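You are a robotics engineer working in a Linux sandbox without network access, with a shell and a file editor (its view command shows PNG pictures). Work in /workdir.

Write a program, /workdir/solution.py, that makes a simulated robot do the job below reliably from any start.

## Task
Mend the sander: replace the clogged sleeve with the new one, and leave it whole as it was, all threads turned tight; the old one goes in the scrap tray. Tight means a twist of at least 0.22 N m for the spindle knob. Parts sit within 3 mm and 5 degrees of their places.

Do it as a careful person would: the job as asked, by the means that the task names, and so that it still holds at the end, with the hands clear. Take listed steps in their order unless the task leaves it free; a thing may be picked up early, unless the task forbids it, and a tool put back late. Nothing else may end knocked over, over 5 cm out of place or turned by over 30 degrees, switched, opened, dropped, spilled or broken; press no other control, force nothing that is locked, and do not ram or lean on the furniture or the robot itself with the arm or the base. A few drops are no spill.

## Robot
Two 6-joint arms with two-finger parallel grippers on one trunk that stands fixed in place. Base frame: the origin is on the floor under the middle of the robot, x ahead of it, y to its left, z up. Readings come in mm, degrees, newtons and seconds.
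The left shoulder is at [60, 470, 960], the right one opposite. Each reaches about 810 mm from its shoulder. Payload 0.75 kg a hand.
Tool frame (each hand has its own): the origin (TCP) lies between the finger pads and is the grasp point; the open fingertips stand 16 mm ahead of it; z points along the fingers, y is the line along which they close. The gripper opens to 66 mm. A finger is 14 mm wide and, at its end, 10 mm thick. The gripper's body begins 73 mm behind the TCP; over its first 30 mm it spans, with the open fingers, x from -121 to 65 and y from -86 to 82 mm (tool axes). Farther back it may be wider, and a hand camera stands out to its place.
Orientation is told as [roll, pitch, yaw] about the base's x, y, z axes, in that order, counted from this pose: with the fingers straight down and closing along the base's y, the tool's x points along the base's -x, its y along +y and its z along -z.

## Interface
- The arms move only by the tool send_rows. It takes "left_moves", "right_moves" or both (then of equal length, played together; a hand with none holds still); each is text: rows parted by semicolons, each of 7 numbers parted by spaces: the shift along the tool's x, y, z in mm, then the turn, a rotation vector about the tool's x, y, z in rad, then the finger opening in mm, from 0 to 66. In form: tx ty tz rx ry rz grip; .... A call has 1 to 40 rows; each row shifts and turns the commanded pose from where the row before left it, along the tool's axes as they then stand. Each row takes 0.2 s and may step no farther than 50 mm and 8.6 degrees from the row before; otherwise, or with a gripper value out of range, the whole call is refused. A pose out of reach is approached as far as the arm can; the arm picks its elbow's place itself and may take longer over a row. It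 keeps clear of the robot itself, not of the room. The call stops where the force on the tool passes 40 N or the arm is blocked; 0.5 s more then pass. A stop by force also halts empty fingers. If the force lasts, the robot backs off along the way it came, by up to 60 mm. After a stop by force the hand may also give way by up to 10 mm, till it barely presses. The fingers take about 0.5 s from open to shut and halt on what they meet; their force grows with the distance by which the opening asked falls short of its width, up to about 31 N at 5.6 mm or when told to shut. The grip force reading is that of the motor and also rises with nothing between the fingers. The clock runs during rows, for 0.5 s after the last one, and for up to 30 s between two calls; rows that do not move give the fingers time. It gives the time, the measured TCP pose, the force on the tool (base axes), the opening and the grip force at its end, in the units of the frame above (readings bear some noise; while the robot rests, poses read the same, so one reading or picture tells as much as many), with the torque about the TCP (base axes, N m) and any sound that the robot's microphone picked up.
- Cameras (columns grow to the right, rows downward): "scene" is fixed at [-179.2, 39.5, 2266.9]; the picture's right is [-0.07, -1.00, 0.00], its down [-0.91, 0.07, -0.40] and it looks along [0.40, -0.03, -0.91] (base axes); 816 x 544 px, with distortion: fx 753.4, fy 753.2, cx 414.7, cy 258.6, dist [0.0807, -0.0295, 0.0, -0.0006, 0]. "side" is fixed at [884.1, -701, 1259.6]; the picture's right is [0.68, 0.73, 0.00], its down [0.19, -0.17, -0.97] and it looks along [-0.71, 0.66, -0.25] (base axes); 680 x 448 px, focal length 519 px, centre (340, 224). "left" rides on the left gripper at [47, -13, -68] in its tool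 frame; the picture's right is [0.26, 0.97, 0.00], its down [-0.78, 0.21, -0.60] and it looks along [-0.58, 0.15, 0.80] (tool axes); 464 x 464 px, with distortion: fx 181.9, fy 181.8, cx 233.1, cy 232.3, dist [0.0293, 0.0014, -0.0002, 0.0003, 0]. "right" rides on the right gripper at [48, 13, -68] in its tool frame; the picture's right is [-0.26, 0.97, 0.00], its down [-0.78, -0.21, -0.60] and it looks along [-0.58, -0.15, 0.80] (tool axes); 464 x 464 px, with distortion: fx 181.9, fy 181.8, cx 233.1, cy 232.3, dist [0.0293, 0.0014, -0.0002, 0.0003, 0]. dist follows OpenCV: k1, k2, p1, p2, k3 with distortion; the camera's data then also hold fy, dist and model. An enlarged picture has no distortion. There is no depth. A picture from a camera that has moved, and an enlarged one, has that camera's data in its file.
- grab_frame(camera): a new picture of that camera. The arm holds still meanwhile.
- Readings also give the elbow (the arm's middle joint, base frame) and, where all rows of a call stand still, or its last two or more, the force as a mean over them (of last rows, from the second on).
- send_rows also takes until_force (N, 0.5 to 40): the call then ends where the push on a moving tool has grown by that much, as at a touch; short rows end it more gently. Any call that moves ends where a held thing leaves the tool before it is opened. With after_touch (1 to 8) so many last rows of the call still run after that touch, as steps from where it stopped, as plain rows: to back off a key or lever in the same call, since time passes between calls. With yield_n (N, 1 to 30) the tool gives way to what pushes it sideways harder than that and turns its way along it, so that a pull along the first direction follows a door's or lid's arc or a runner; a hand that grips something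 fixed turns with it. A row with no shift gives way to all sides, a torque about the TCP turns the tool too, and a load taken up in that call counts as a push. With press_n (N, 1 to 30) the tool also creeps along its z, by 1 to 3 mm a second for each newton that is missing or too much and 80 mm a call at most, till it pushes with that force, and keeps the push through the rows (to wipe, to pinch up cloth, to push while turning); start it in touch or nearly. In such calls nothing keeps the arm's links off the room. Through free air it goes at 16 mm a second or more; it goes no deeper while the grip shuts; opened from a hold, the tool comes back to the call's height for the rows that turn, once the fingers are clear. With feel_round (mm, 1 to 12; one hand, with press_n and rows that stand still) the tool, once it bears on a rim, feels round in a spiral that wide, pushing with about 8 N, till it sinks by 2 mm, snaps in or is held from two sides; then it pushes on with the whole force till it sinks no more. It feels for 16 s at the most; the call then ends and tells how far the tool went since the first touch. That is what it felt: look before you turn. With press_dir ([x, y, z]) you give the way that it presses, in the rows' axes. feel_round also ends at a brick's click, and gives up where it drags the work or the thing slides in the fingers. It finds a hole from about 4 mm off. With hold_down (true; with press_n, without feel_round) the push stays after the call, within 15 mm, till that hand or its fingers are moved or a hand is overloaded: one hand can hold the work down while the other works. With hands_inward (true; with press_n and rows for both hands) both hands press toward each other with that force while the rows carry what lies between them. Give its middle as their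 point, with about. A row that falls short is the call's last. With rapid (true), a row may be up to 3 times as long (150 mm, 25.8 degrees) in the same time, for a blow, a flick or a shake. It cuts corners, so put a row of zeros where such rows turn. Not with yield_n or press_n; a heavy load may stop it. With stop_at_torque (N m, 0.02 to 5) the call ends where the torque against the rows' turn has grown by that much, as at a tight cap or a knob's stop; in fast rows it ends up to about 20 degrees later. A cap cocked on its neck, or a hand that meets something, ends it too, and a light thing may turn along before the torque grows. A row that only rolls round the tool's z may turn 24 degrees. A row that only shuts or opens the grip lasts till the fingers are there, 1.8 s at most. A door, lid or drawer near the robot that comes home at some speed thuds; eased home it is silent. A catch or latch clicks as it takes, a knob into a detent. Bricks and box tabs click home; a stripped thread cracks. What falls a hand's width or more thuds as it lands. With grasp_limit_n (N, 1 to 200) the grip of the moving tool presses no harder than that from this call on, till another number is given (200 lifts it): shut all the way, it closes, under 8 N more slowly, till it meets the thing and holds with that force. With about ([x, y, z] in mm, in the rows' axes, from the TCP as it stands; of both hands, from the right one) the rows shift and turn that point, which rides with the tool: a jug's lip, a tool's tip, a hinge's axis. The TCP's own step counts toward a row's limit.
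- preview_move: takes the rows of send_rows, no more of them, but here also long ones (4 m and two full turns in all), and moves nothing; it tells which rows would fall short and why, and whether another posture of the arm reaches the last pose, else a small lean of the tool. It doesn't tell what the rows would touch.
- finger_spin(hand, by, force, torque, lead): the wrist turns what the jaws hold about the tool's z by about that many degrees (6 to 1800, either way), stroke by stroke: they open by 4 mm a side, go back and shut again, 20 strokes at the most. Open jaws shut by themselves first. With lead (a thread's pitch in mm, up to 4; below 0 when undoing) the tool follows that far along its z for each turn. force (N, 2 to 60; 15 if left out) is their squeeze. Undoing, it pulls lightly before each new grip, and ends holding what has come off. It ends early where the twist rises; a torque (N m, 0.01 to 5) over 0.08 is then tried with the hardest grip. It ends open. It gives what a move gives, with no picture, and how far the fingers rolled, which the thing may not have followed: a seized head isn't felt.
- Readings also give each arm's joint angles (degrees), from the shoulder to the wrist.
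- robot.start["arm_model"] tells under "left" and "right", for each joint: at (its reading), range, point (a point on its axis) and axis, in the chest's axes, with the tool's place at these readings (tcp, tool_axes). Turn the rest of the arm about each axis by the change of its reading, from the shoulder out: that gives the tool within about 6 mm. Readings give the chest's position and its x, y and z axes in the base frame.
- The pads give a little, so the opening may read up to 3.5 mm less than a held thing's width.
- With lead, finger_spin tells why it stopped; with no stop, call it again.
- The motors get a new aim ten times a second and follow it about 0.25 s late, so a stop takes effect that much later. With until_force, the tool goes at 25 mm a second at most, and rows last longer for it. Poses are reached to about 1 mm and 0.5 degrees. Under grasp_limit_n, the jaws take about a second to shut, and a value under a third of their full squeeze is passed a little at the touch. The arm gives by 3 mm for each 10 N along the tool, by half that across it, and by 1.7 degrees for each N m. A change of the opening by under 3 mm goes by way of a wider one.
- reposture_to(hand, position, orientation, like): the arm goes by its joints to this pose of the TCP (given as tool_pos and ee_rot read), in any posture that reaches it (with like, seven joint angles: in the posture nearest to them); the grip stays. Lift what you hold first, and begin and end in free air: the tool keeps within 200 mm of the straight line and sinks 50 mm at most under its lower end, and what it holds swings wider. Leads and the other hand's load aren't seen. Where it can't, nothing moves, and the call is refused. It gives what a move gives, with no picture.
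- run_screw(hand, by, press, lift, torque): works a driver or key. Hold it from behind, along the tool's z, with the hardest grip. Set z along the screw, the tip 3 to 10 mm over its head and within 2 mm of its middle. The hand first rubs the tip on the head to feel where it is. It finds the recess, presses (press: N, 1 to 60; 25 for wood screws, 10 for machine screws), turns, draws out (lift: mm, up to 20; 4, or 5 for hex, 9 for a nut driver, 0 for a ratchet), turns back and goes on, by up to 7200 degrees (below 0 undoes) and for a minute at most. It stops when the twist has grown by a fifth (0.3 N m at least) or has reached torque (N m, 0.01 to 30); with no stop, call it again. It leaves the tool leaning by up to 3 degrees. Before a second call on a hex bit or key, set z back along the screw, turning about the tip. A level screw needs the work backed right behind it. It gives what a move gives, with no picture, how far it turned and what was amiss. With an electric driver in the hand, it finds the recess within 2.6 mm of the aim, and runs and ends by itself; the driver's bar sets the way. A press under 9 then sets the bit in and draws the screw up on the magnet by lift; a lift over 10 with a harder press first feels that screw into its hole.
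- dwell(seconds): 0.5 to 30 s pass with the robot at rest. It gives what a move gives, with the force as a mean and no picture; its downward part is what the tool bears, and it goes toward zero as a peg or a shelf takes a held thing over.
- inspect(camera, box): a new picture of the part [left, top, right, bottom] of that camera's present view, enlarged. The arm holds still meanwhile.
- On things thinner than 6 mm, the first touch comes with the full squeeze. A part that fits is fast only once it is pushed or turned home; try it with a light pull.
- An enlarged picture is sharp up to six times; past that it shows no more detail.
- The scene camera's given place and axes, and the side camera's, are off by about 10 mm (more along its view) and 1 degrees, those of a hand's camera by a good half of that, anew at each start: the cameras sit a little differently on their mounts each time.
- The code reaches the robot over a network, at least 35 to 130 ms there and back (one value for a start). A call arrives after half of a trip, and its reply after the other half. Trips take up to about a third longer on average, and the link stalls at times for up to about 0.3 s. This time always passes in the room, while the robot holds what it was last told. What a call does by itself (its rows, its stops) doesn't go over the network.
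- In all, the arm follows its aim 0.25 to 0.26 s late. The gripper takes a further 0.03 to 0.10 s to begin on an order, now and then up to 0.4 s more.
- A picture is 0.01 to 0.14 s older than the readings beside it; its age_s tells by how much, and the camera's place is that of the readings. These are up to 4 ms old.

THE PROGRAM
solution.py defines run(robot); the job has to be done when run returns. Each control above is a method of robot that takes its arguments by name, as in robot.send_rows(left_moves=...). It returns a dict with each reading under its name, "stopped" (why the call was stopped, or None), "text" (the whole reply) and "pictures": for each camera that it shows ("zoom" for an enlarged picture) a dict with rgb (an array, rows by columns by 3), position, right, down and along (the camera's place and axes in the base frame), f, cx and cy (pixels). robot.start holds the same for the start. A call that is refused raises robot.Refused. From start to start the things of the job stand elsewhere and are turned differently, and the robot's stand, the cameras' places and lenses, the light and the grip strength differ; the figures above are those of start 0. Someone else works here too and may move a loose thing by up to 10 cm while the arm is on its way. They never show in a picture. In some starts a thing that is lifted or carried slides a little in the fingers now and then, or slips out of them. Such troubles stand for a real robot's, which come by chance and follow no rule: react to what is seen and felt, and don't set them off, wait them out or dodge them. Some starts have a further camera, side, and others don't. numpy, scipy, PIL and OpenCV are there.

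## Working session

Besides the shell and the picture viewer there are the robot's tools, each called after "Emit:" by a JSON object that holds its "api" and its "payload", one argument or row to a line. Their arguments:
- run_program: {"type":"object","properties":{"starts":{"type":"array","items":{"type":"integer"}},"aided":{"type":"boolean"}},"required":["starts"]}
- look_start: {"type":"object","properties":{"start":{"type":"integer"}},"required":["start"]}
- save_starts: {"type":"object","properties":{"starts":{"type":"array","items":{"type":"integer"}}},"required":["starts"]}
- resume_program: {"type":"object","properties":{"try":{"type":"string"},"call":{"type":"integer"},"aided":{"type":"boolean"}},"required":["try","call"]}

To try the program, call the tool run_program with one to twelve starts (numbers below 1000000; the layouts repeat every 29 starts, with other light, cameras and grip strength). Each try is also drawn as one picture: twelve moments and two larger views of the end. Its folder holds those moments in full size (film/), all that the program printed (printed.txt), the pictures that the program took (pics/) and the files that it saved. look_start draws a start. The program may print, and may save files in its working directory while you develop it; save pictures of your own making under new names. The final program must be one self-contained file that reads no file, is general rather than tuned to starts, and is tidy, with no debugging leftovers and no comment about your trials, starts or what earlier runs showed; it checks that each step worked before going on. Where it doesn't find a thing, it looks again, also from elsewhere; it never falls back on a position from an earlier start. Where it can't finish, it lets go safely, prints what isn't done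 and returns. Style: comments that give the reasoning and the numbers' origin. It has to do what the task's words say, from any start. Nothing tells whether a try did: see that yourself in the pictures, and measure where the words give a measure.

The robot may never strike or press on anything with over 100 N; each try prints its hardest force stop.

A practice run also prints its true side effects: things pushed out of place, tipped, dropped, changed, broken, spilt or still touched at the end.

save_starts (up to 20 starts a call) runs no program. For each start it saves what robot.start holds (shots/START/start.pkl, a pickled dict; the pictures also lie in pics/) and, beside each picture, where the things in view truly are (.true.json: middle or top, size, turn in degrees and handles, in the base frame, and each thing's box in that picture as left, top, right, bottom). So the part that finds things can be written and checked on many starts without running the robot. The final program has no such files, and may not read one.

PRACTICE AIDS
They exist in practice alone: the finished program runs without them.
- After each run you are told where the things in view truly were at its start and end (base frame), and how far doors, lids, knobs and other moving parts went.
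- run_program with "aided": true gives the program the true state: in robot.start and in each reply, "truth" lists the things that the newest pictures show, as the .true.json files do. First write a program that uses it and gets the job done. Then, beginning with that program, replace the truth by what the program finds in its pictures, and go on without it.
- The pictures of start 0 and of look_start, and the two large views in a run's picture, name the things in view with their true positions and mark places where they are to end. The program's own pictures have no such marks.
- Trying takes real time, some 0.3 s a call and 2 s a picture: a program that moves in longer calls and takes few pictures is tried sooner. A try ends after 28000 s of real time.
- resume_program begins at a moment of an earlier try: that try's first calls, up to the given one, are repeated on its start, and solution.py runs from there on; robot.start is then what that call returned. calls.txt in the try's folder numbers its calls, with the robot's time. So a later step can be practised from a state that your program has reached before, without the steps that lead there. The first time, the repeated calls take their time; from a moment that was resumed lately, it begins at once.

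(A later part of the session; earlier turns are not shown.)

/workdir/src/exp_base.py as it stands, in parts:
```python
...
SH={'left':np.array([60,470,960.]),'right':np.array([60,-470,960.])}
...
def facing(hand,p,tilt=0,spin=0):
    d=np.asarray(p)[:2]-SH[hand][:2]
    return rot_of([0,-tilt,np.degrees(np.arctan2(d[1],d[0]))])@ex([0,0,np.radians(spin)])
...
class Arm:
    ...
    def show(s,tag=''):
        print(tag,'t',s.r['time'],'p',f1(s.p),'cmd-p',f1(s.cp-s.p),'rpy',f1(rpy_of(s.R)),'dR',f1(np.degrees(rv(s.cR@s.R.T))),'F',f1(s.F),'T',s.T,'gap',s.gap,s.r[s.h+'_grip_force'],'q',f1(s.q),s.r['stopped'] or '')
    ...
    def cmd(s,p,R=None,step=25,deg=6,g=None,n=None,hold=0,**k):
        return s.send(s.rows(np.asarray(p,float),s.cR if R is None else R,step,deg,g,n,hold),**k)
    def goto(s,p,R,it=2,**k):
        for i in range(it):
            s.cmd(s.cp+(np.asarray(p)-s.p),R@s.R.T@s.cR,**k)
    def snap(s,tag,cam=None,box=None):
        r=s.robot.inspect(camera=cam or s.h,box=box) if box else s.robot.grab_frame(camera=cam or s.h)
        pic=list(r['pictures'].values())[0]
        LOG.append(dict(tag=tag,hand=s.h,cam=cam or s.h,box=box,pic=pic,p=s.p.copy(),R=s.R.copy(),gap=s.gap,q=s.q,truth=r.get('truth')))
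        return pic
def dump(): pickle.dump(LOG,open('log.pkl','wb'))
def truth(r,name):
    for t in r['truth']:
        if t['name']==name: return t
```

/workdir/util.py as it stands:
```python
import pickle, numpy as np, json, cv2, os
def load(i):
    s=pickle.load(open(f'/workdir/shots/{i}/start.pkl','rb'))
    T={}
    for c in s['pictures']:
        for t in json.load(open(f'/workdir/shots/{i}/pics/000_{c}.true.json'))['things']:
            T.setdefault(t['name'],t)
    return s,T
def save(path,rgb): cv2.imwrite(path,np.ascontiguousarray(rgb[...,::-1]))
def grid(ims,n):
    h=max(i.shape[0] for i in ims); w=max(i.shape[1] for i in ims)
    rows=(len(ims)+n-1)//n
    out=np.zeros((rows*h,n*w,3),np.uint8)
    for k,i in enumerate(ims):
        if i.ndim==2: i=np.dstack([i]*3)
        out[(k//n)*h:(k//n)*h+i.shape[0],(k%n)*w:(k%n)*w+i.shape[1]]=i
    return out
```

View /workdir/v/e1.png

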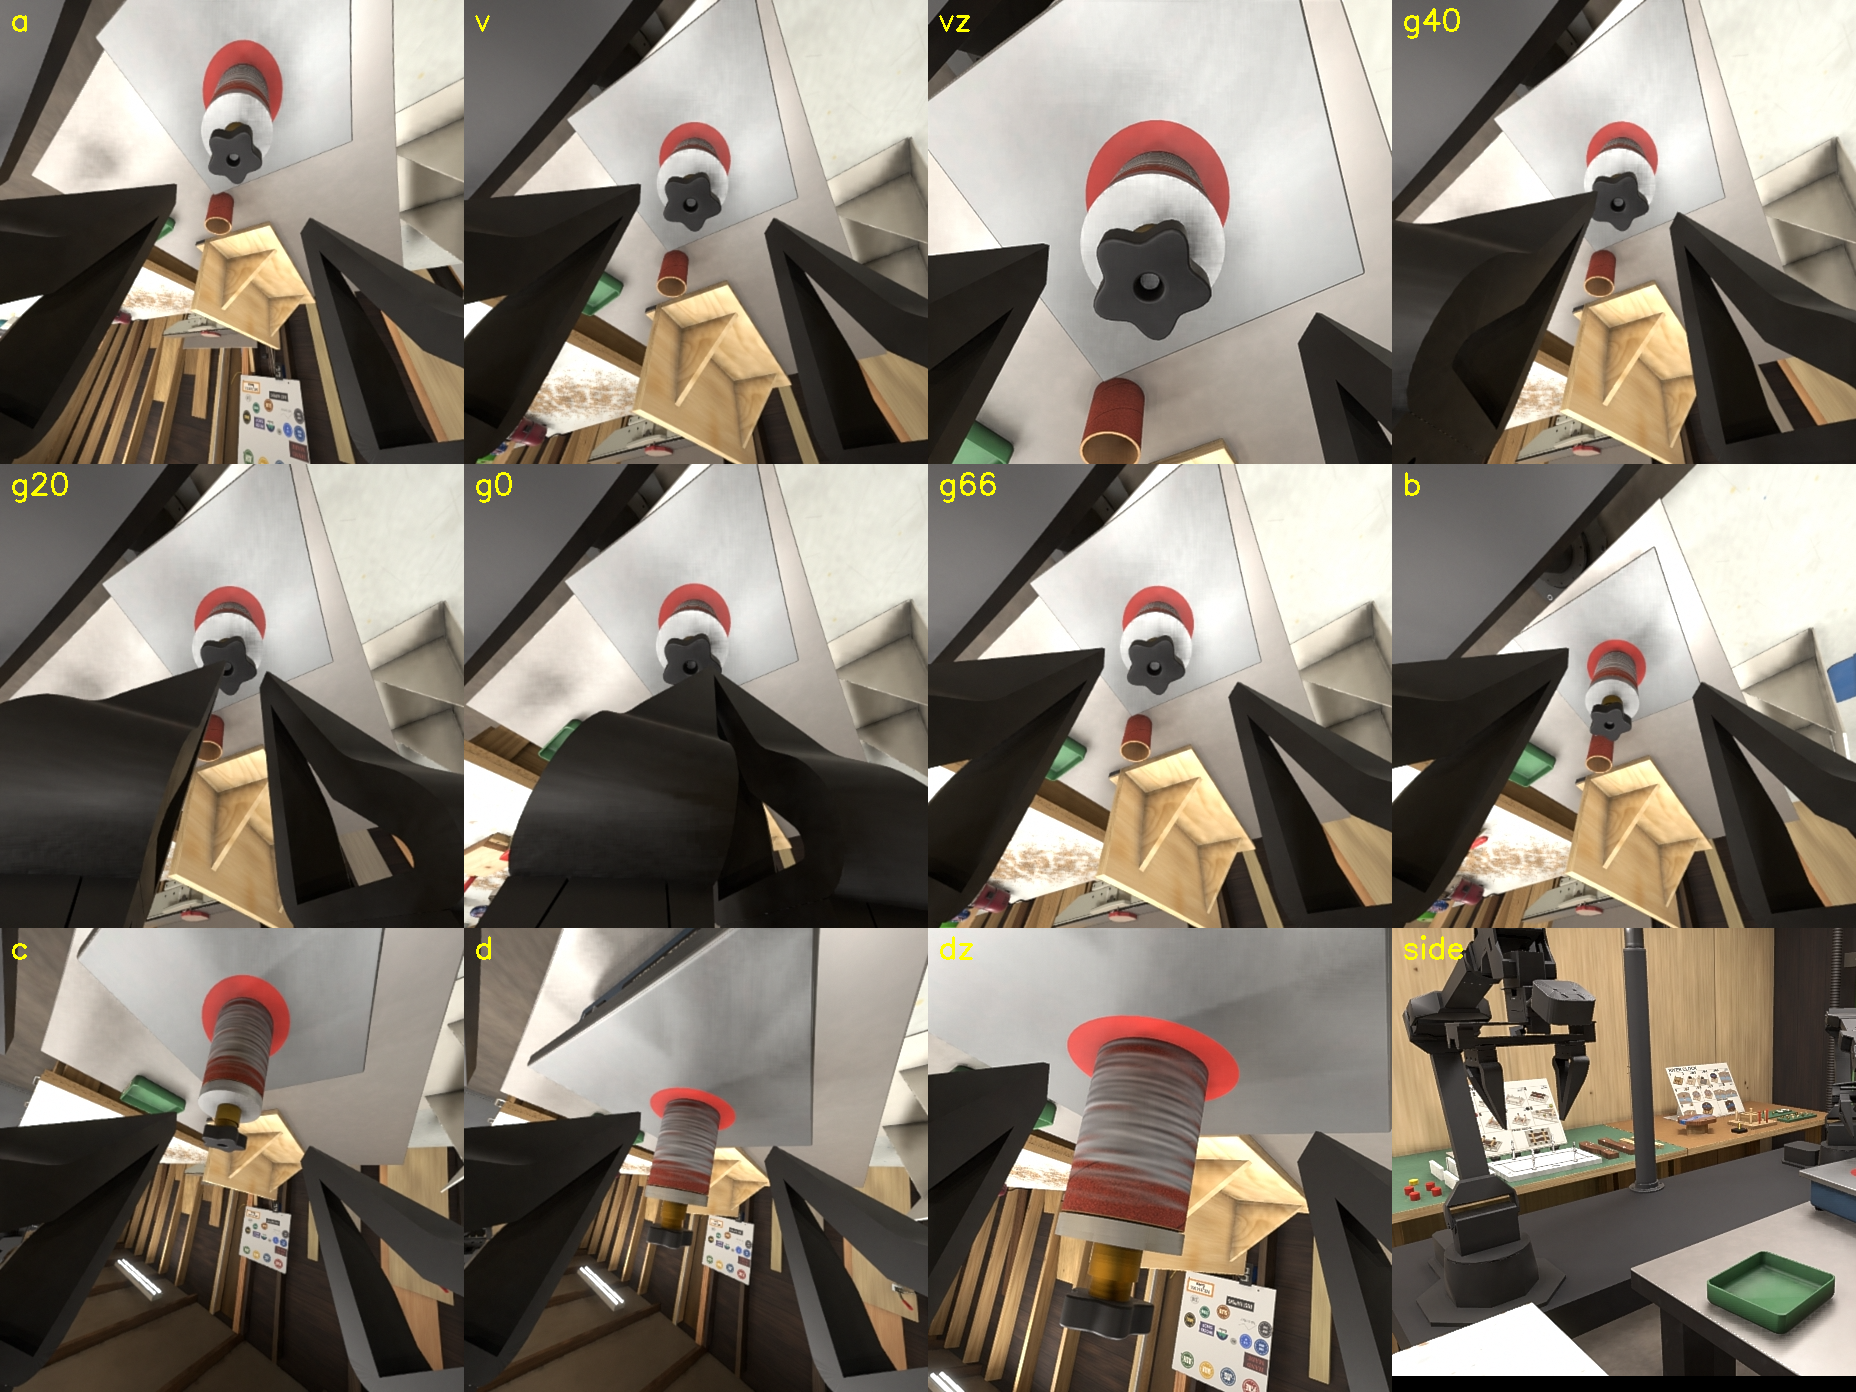

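```bash
cd /workdir; python3 - <<'E'
from util import *
ims=[]
for i in (0,1,4,5,6,9,11,13):
    s,T=load(i)
    p=s['pictures']['left']
    im=p['rgb'][150:290,120:370].astype(float)/255
    im=(im**0.6*255).astype(np.uint8)
    ims.append(cv2.resize(im,None,fx=3,fy=3,interpolation=cv2.INTER_CUBIC))
save('v/f.png',grid(ims,2))
L=pickle.load(open('runs/004_start0/log.pkl','rb'))
ims=[cv2.resize(((L[k]['pic']['rgb']/255.)**0.6*255).astype(np.uint8),None,fx=2,fy=2,interpolation=cv2.INTER_CUBIC) for k in (2,10)]
save('v/f2.png',grid(ims,2))
E
```

```text
(no output)
```

View /workdir/v/f.png

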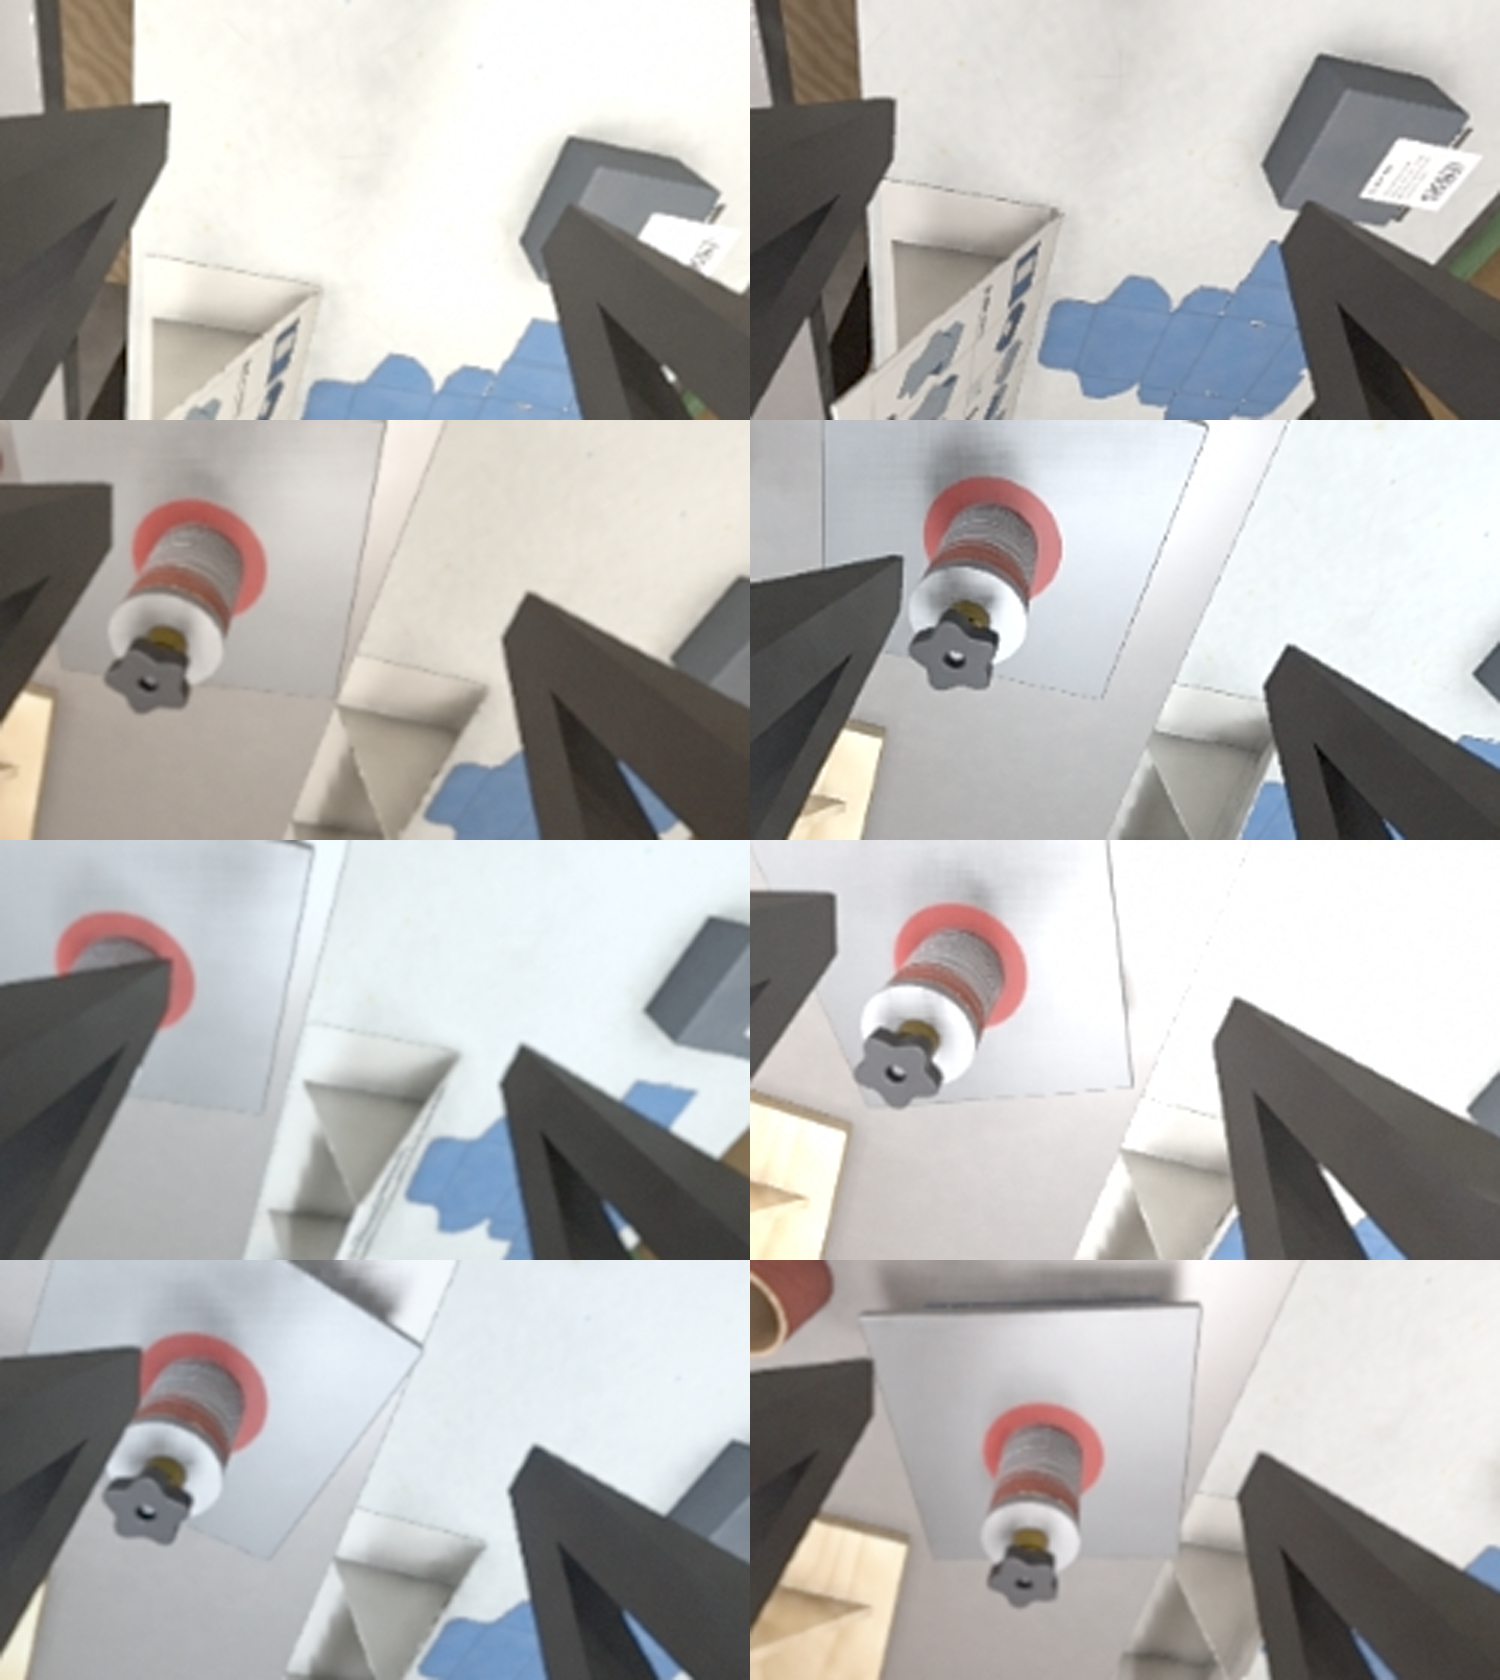

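View /workdir/v/f2.png

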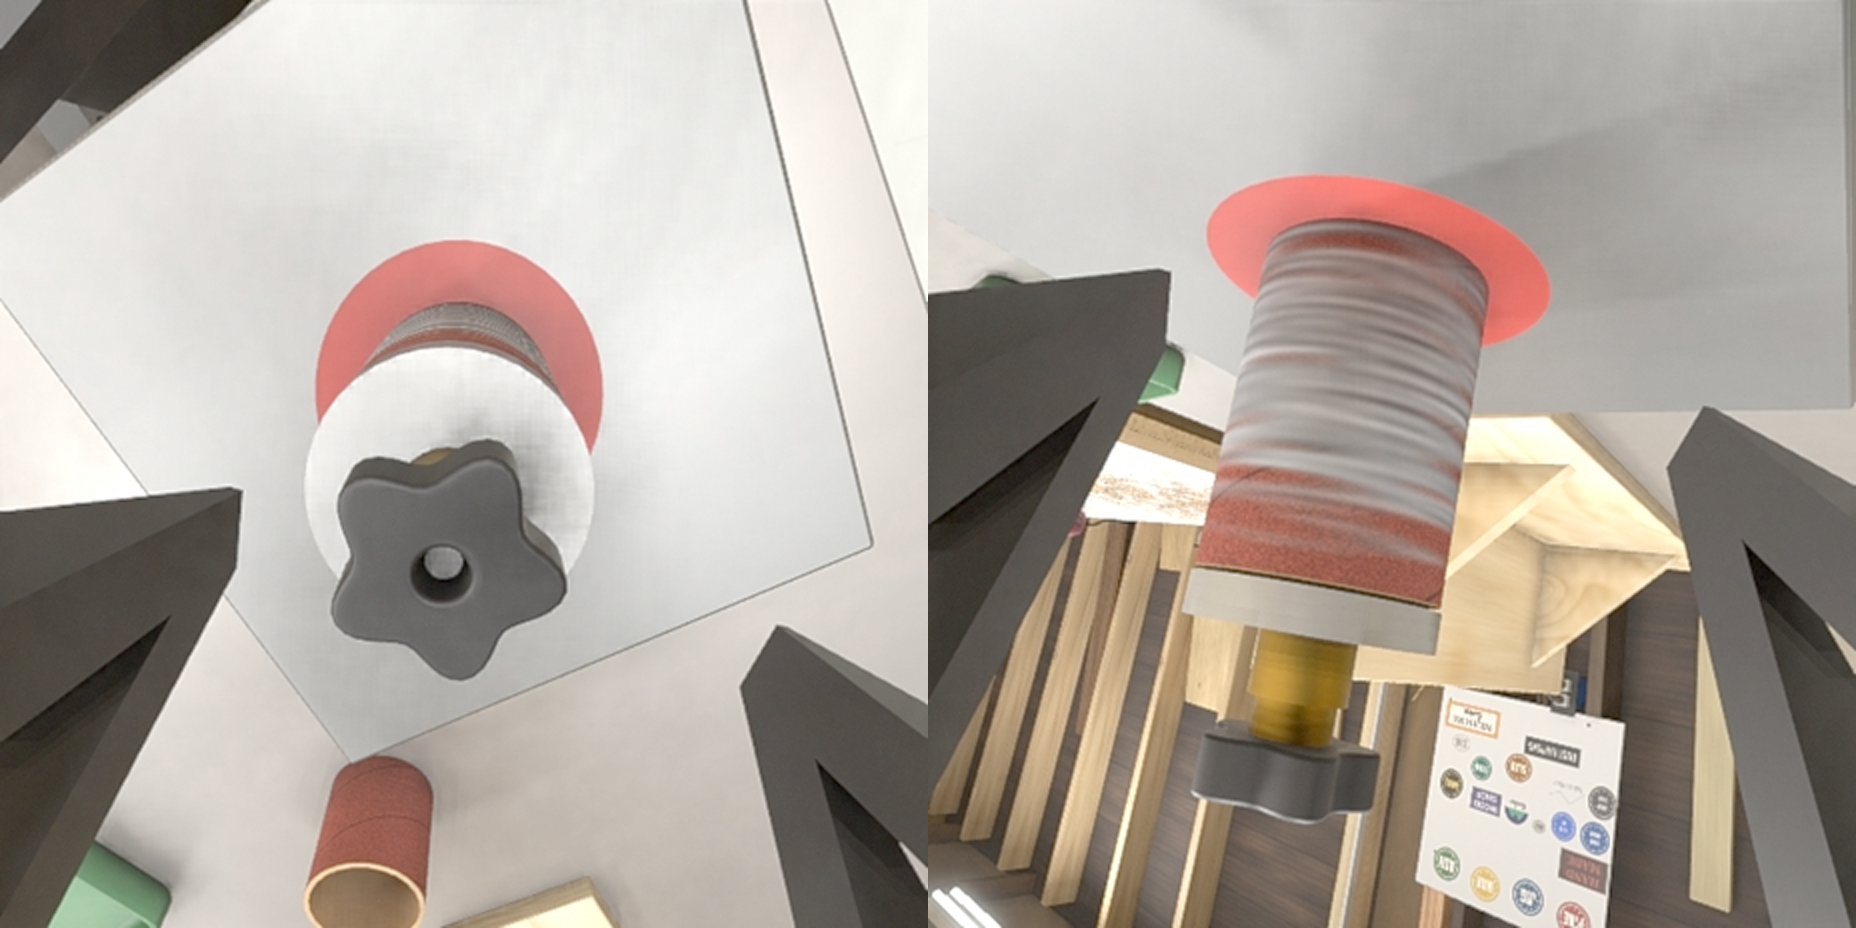

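```bash
cd /workdir; cat > vis0.py <<'E'
import numpy as np, cv2
from scipy.spatial.transform import Rotation as Rot
R0=np.diag([-1.,1.,-1.])
def rot_of(rpy): return Rot.from_euler('xyz',rpy,degrees=True).as_matrix()@R0
def rv(R): return Rot.from_matrix(R).as_rotvec()
def ex(v): return Rot.from_rotvec(v).as_matrix()
class View:
    def __init__(s,pic):
        s.rgb=pic['rgb'].astype(np.float32);s.f=np.array([pic['f'],pic.get('fy',pic['f'])]);s.c=np.array([pic['cx'],pic['cy']])-.5
        s.dist=np.array(pic.get('dist',np.zeros(5)),float)
        s.p=np.array(pic['position'],float);M=np.array([pic['right'],pic['down'],pic['along']],float).T
        U,_,V=np.linalg.svd(M);s.R=U@V
        s.grey=s.rgb.mean(2)
    def pix(s,P):
        P=np.asarray(P,float);z=np.maximum(P[...,2],1e-3);x=P[...,0]/z;y=P[...,1]/z
        r=np.minimum(x*x+y*y,6);k1,k2,p1,p2,k3=s.dist;k=1+r*(k1+r*(k2+r*k3))
        return np.stack([x*k+2*p1*x*y+p2*(r+2*x*x),y*k+p1*(r+2*y*y)+2*p2*x*y],-1)*s.f+s.c
    def ray(s,uv):
        uv=np.asarray(uv,float);q=(uv-s.c)/s.f;x=q.copy()
        for _ in range(8):
            x=x+q-(s.pix(np.concatenate([x,np.ones(x.shape[:-1]+(1,))],-1))-s.c)/s.f
        return np.concatenate([x,np.ones(x.shape[:-1]+(1,))],-1)
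def samp(im,uv):
    uv=np.asarray(uv,np.float32);sh=uv.shape[:-1];u=uv.reshape(-1,sh[-1],2) if len(sh)>1 else uv[None]
    o=cv2.remap(im,u[...,0],u[...,1],cv2.INTER_LINEAR,borderMode=cv2.BORDER_REPLICATE)
    return o.reshape(sh+im.shape[2:])
E
python3 - <<'E'
from util import *; from vis0 import *
from scipy.optimize import least_squares
L=pickle.load(open('runs/004_start0/log.pkl','rb'))
l=L[2];v=View(l['pic'])
cp=l['R'].T@(v.p-l['p']);cR=l['R'].T@v.R
print(cp,cR.T)
for k in (1,3,7,8,9):
    w=View(L[k]['pic']);print(L[k]['R'].T@(w.p-L[k]['p']),np.degrees(rv(cR.T@L[k]['R'].T@w.R)))
def onplane(uv,ax,val):
    d=cR@v.ray(np.array(uv)/2.);t=(val-cp[ax])/d[ax];return cp+t*d
for n,uv in dict(lA1=(233,488),lA=(242,491),lB=(236,568),rA1=(778,625),rB=(740,686)).items():
    print(n,onplane(uv,2,16).round(1))
for n,uv,y in [('lE3',(60,810),-33),('lE3',(0,893),-33),('rE3',(793,920),33),('ltri',(167,618),-33),('rtri',(817,760),33)]:
    print(n,onplane(uv,1,y).round(1))
# triangulate E1 with mirrored view
def plane(u1,u2,m):
    a=cR@v.ray(np.array(u1)/2.);b=cR@v.ray(np.array(u2)/2.);M=np.diag([1,m,1]);n=M@np.cross(a,b);n/=np.linalg.norm(n);return n,n@(M@cp)
n1,d1=plane((233,488),(0,512),-1);n2,d2=plane((778,625),(927,708),1)
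for z in (16,0,-20,-40): print(z,np.linalg.solve([n1[:2],n2[:2]],[d1-n1[2]*z,d2-n2[2]*z]))
E
```

```text
[ 48.06938894 -11.92438395 -67.8453603 ] [[ 2.56771895e-01  9.66471937e-01 -4.35737245e-04]
 [-7.74891430e-01  2.05603374e-01 -5.97721109e-01]
 [-5.77591088e-01  1.53815630e-01  8.01703989e-01]]
[ 48.06938894 -11.92438395 -67.8453603 ] [ 0.00338443 -0.00153167 -0.00153163]
[ 46.59377335 -11.78441522 -68.01792295] [-0.01314358 -0.15109945  0.04129093]
[ 47.97661823 -12.00145402 -67.09552299] [-0.0301709  -0.12260307 -0.0799603 ]
[ 47.34257979 -12.73069288 -68.37192112] [0.22997799 0.00732263 0.14330439]
[ 45.46183113 -12.32710678 -68.01120752] [ 0.09774421 -0.19840433 -0.04923313]
lA1 [  8.3 -30.   16. ]
lA [  8.2 -29.   16. ]
lB [ -2.3 -28.9  16. ]
rA1 [ 7.7 41.9 16. ]
rB [-2.9 41.8 16. ]
lE3 [ -4.2 -33.  -25. ]
lE3 [ -2.6 -33.  -34.5]
rE3 [ -1.5  33.  -25.5]
ltri [ -2.2 -33.    2.1]
rtri [ 10.   33.  -15.4]
16 [15.77262915 10.56099997]
0 [18.25624509 20.46902067]
-20 [21.36076503 32.85404655]
-40 [24.46528496 45.23907243]
```

```bash
cd /workdir; cat > fing.py <<'E'
from util import *; from vis0 import *
from scipy.optimize import least_squares
from scipy.ndimage import gaussian_filter1d
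NOM={'left':(np.array([47.2,-12.6,-68.]),np.array([[.2568,.9665,0],[-.775,.206,-.5975],[-.5775,.1535,.8018]]).T)}
def nominal(s,h):
    v=View(s['pictures'][h]);R=rot_of(s[h+'_ee_rot']);return R.T@(v.p-np.array(s[h+'_tool_pos'])),R.T@v.R
def segs(m,gap,side):
    # m: zt, xa, xb, y0, t, E1 back (x,y) at z=-25, E3 back (x,y) at z=-25
    zt,xa,xb,y0,t,x1,y1,x3,y3=m
    f=lambda x,y,z:np.array([x,side*(gap/2+y),z])
    A1=f(xa,y0+t,zt);A=f(xa,y0,zt);B=f(xb,y0,zt)
    return [(A1,f(x1,y1,-25),np.linspace(.08,1,24)),(A,B,np.linspace(.2,.8,8)),(B,f(x3,y3,-25),np.linspace(.08,1,24))]
def pts(m,gap):
    P=[];T=[]
    for side in(-1,1):
        for k,(a,b,t) in enumerate(segs(m,gap,side)):
            P.append(a+np.outer(t,b-a));sg=side*(1 if k==0 else -1)
            T.append(np.tile((b-a)/np.linalg.norm(b-a)*sg,(len(t),1)))
    return np.vstack(P),np.vstack(T)
def proj(v,cp,cR,P): return v.pix((P-cp)@cR)
def normals(v,cp,cR,P,T):
    u=proj(v,cp,cR,P);d=proj(v,cp,cR,P+.1*T)-u;d/=np.linalg.norm(d,axis=1,keepdims=True)
    return u,np.stack([d[:,1],-d[:,0]],1)
def search(v,u,n,rng):
    s=np.arange(-rng-2,rng+2.01,.5);pr=samp(v.grey,u[:,None]+s[None,:,None]*n[:,None])
    g=gaussian_filter1d(pr,1.6,axis=1,order=1)*2
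    g=g[:,4:-4];s=s[4:-4];k=np.clip(g.argmax(1),1,len(s)-2);i=np.arange(len(k))
    a,b,c=g[i,k-1],g[i,k],g[i,k+1];d=np.clip(.5*(a-c)/np.minimum(a-2*b+c,-1e-6),-1,1)
    return u+(s[k]+d*.5)[:,None]*n,b
if __name__=='__main__':
    L=pickle.load(open('runs/004_start0/log.pkl','rb'))
    v=View(L[2]['pic']);cp0,cR0=NOM['left'];cR0=L[2]['R'].T@v.R
    obs={(-1,0):[(233,488),(0,512)],(-1,1):[(242,491),(236,568)],(-1,2):[(236,568),(60,810)],(1,0):[(778,625),(927,708)],(1,1):[(775,627),(740,686)],(1,2):[(740,686),(793,920)]}
    def res(x):
        m=[16,x[0],-x[0],0,x[1],x[2],x[3],x[4],0];cp=x[5:8];r=[]
        for (side,k),us in obs.items():
            a,b,_=segs(m,66,side)[k];pa,pb=proj(v,cp,cR0,np.array([a,b]));d=(pb-pa)/np.linalg.norm(pb-pa)
            for j,u in enumerate(us):
                e=np.array(u)/2-pa;r.append(e[0]*d[1]-e[1]*d[0])
        return r
    o=least_squares(res,[5,1,10,15,-10,45,-18,-62]);print(o.x.round(2),o.fun.round(2))
E
python3 fing.py; python3 - <<'E'
import sys; sys.path.insert(0,'/workdir')
from fing import *
for h in('left','right'):
    N=[nominal(load(i)[0],h) for i in range(40)]
    print(h,np.mean([n[0] for n in N],0).round(2),np.std([n[0] for n in N],0).round(2));print(np.mean([n[1] for n in N],0).T.round(4))
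E
```

```text
[  5.46  -0.53  11.82  24.85  -8.49  42.3  -15.35 -61.47] [  0.     0.     8.89   8.66   6.75 -17.08   0.    -0.     4.11   4.25
   5.4  -11.32]
left [ 47.66 -12.49 -68.69] [1.   1.02 0.81]
[[ 2.559e-01  9.667e-01 -1.000e-04]
 [-7.758e-01  2.053e-01 -5.967e-01]
 [-5.768e-01  1.527e-01  8.025e-01]]
right [ 47.45  12.61 -68.27] [0.96 0.75 0.93]
[[-2.558e-01  9.667e-01 -2.000e-04]
 [-7.757e-01 -2.054e-01 -5.967e-01]
 [-5.769e-01 -1.525e-01  8.025e-01]]
```

```bash
cd /workdir; cat > src/e2.py <<'E'
def run(robot):
    Z=np.array([0,0,1.])
    S=np.array(truth(robot.start,'spindle sander')['centre']);S[2]=0
    A=Arm(robot,'left')
    u=(S-SH['left'])*[1,1,0];u/=np.linalg.norm(u)
    A.cmd(S+1170*Z-70*u,facing('left',S,25));A.snap('a')
    for tag,z,b,t,sp in [('b',1130,50,10,0),('c',1105,10,5,0),('d',1130,60,45,0),('e',1105,10,5,60),('f',1105,10,5,-60),('g',1150,30,60,0)]:
        A.goto(S+z*Z-b*u,facing('left',S,t,sp),1);A.show(tag);A.snap(tag)
    A.goto(S+1130*Z+40*u+[100,0,0],facing('left',S,25),1)
    A.cmd([480,330,1130],rot_of([0,0,-20]));A.show('cal')
    for g in (66,54,40,22):
        A.cmd(A.cp,g=g,hold=2);A.snap('g%d'%g);A.snap('z%d'%g,box=[116,116,348,348])
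    dump()
E
cat src/exp_base.py src/e2.py > solution.py
```

```text
(no output)
```

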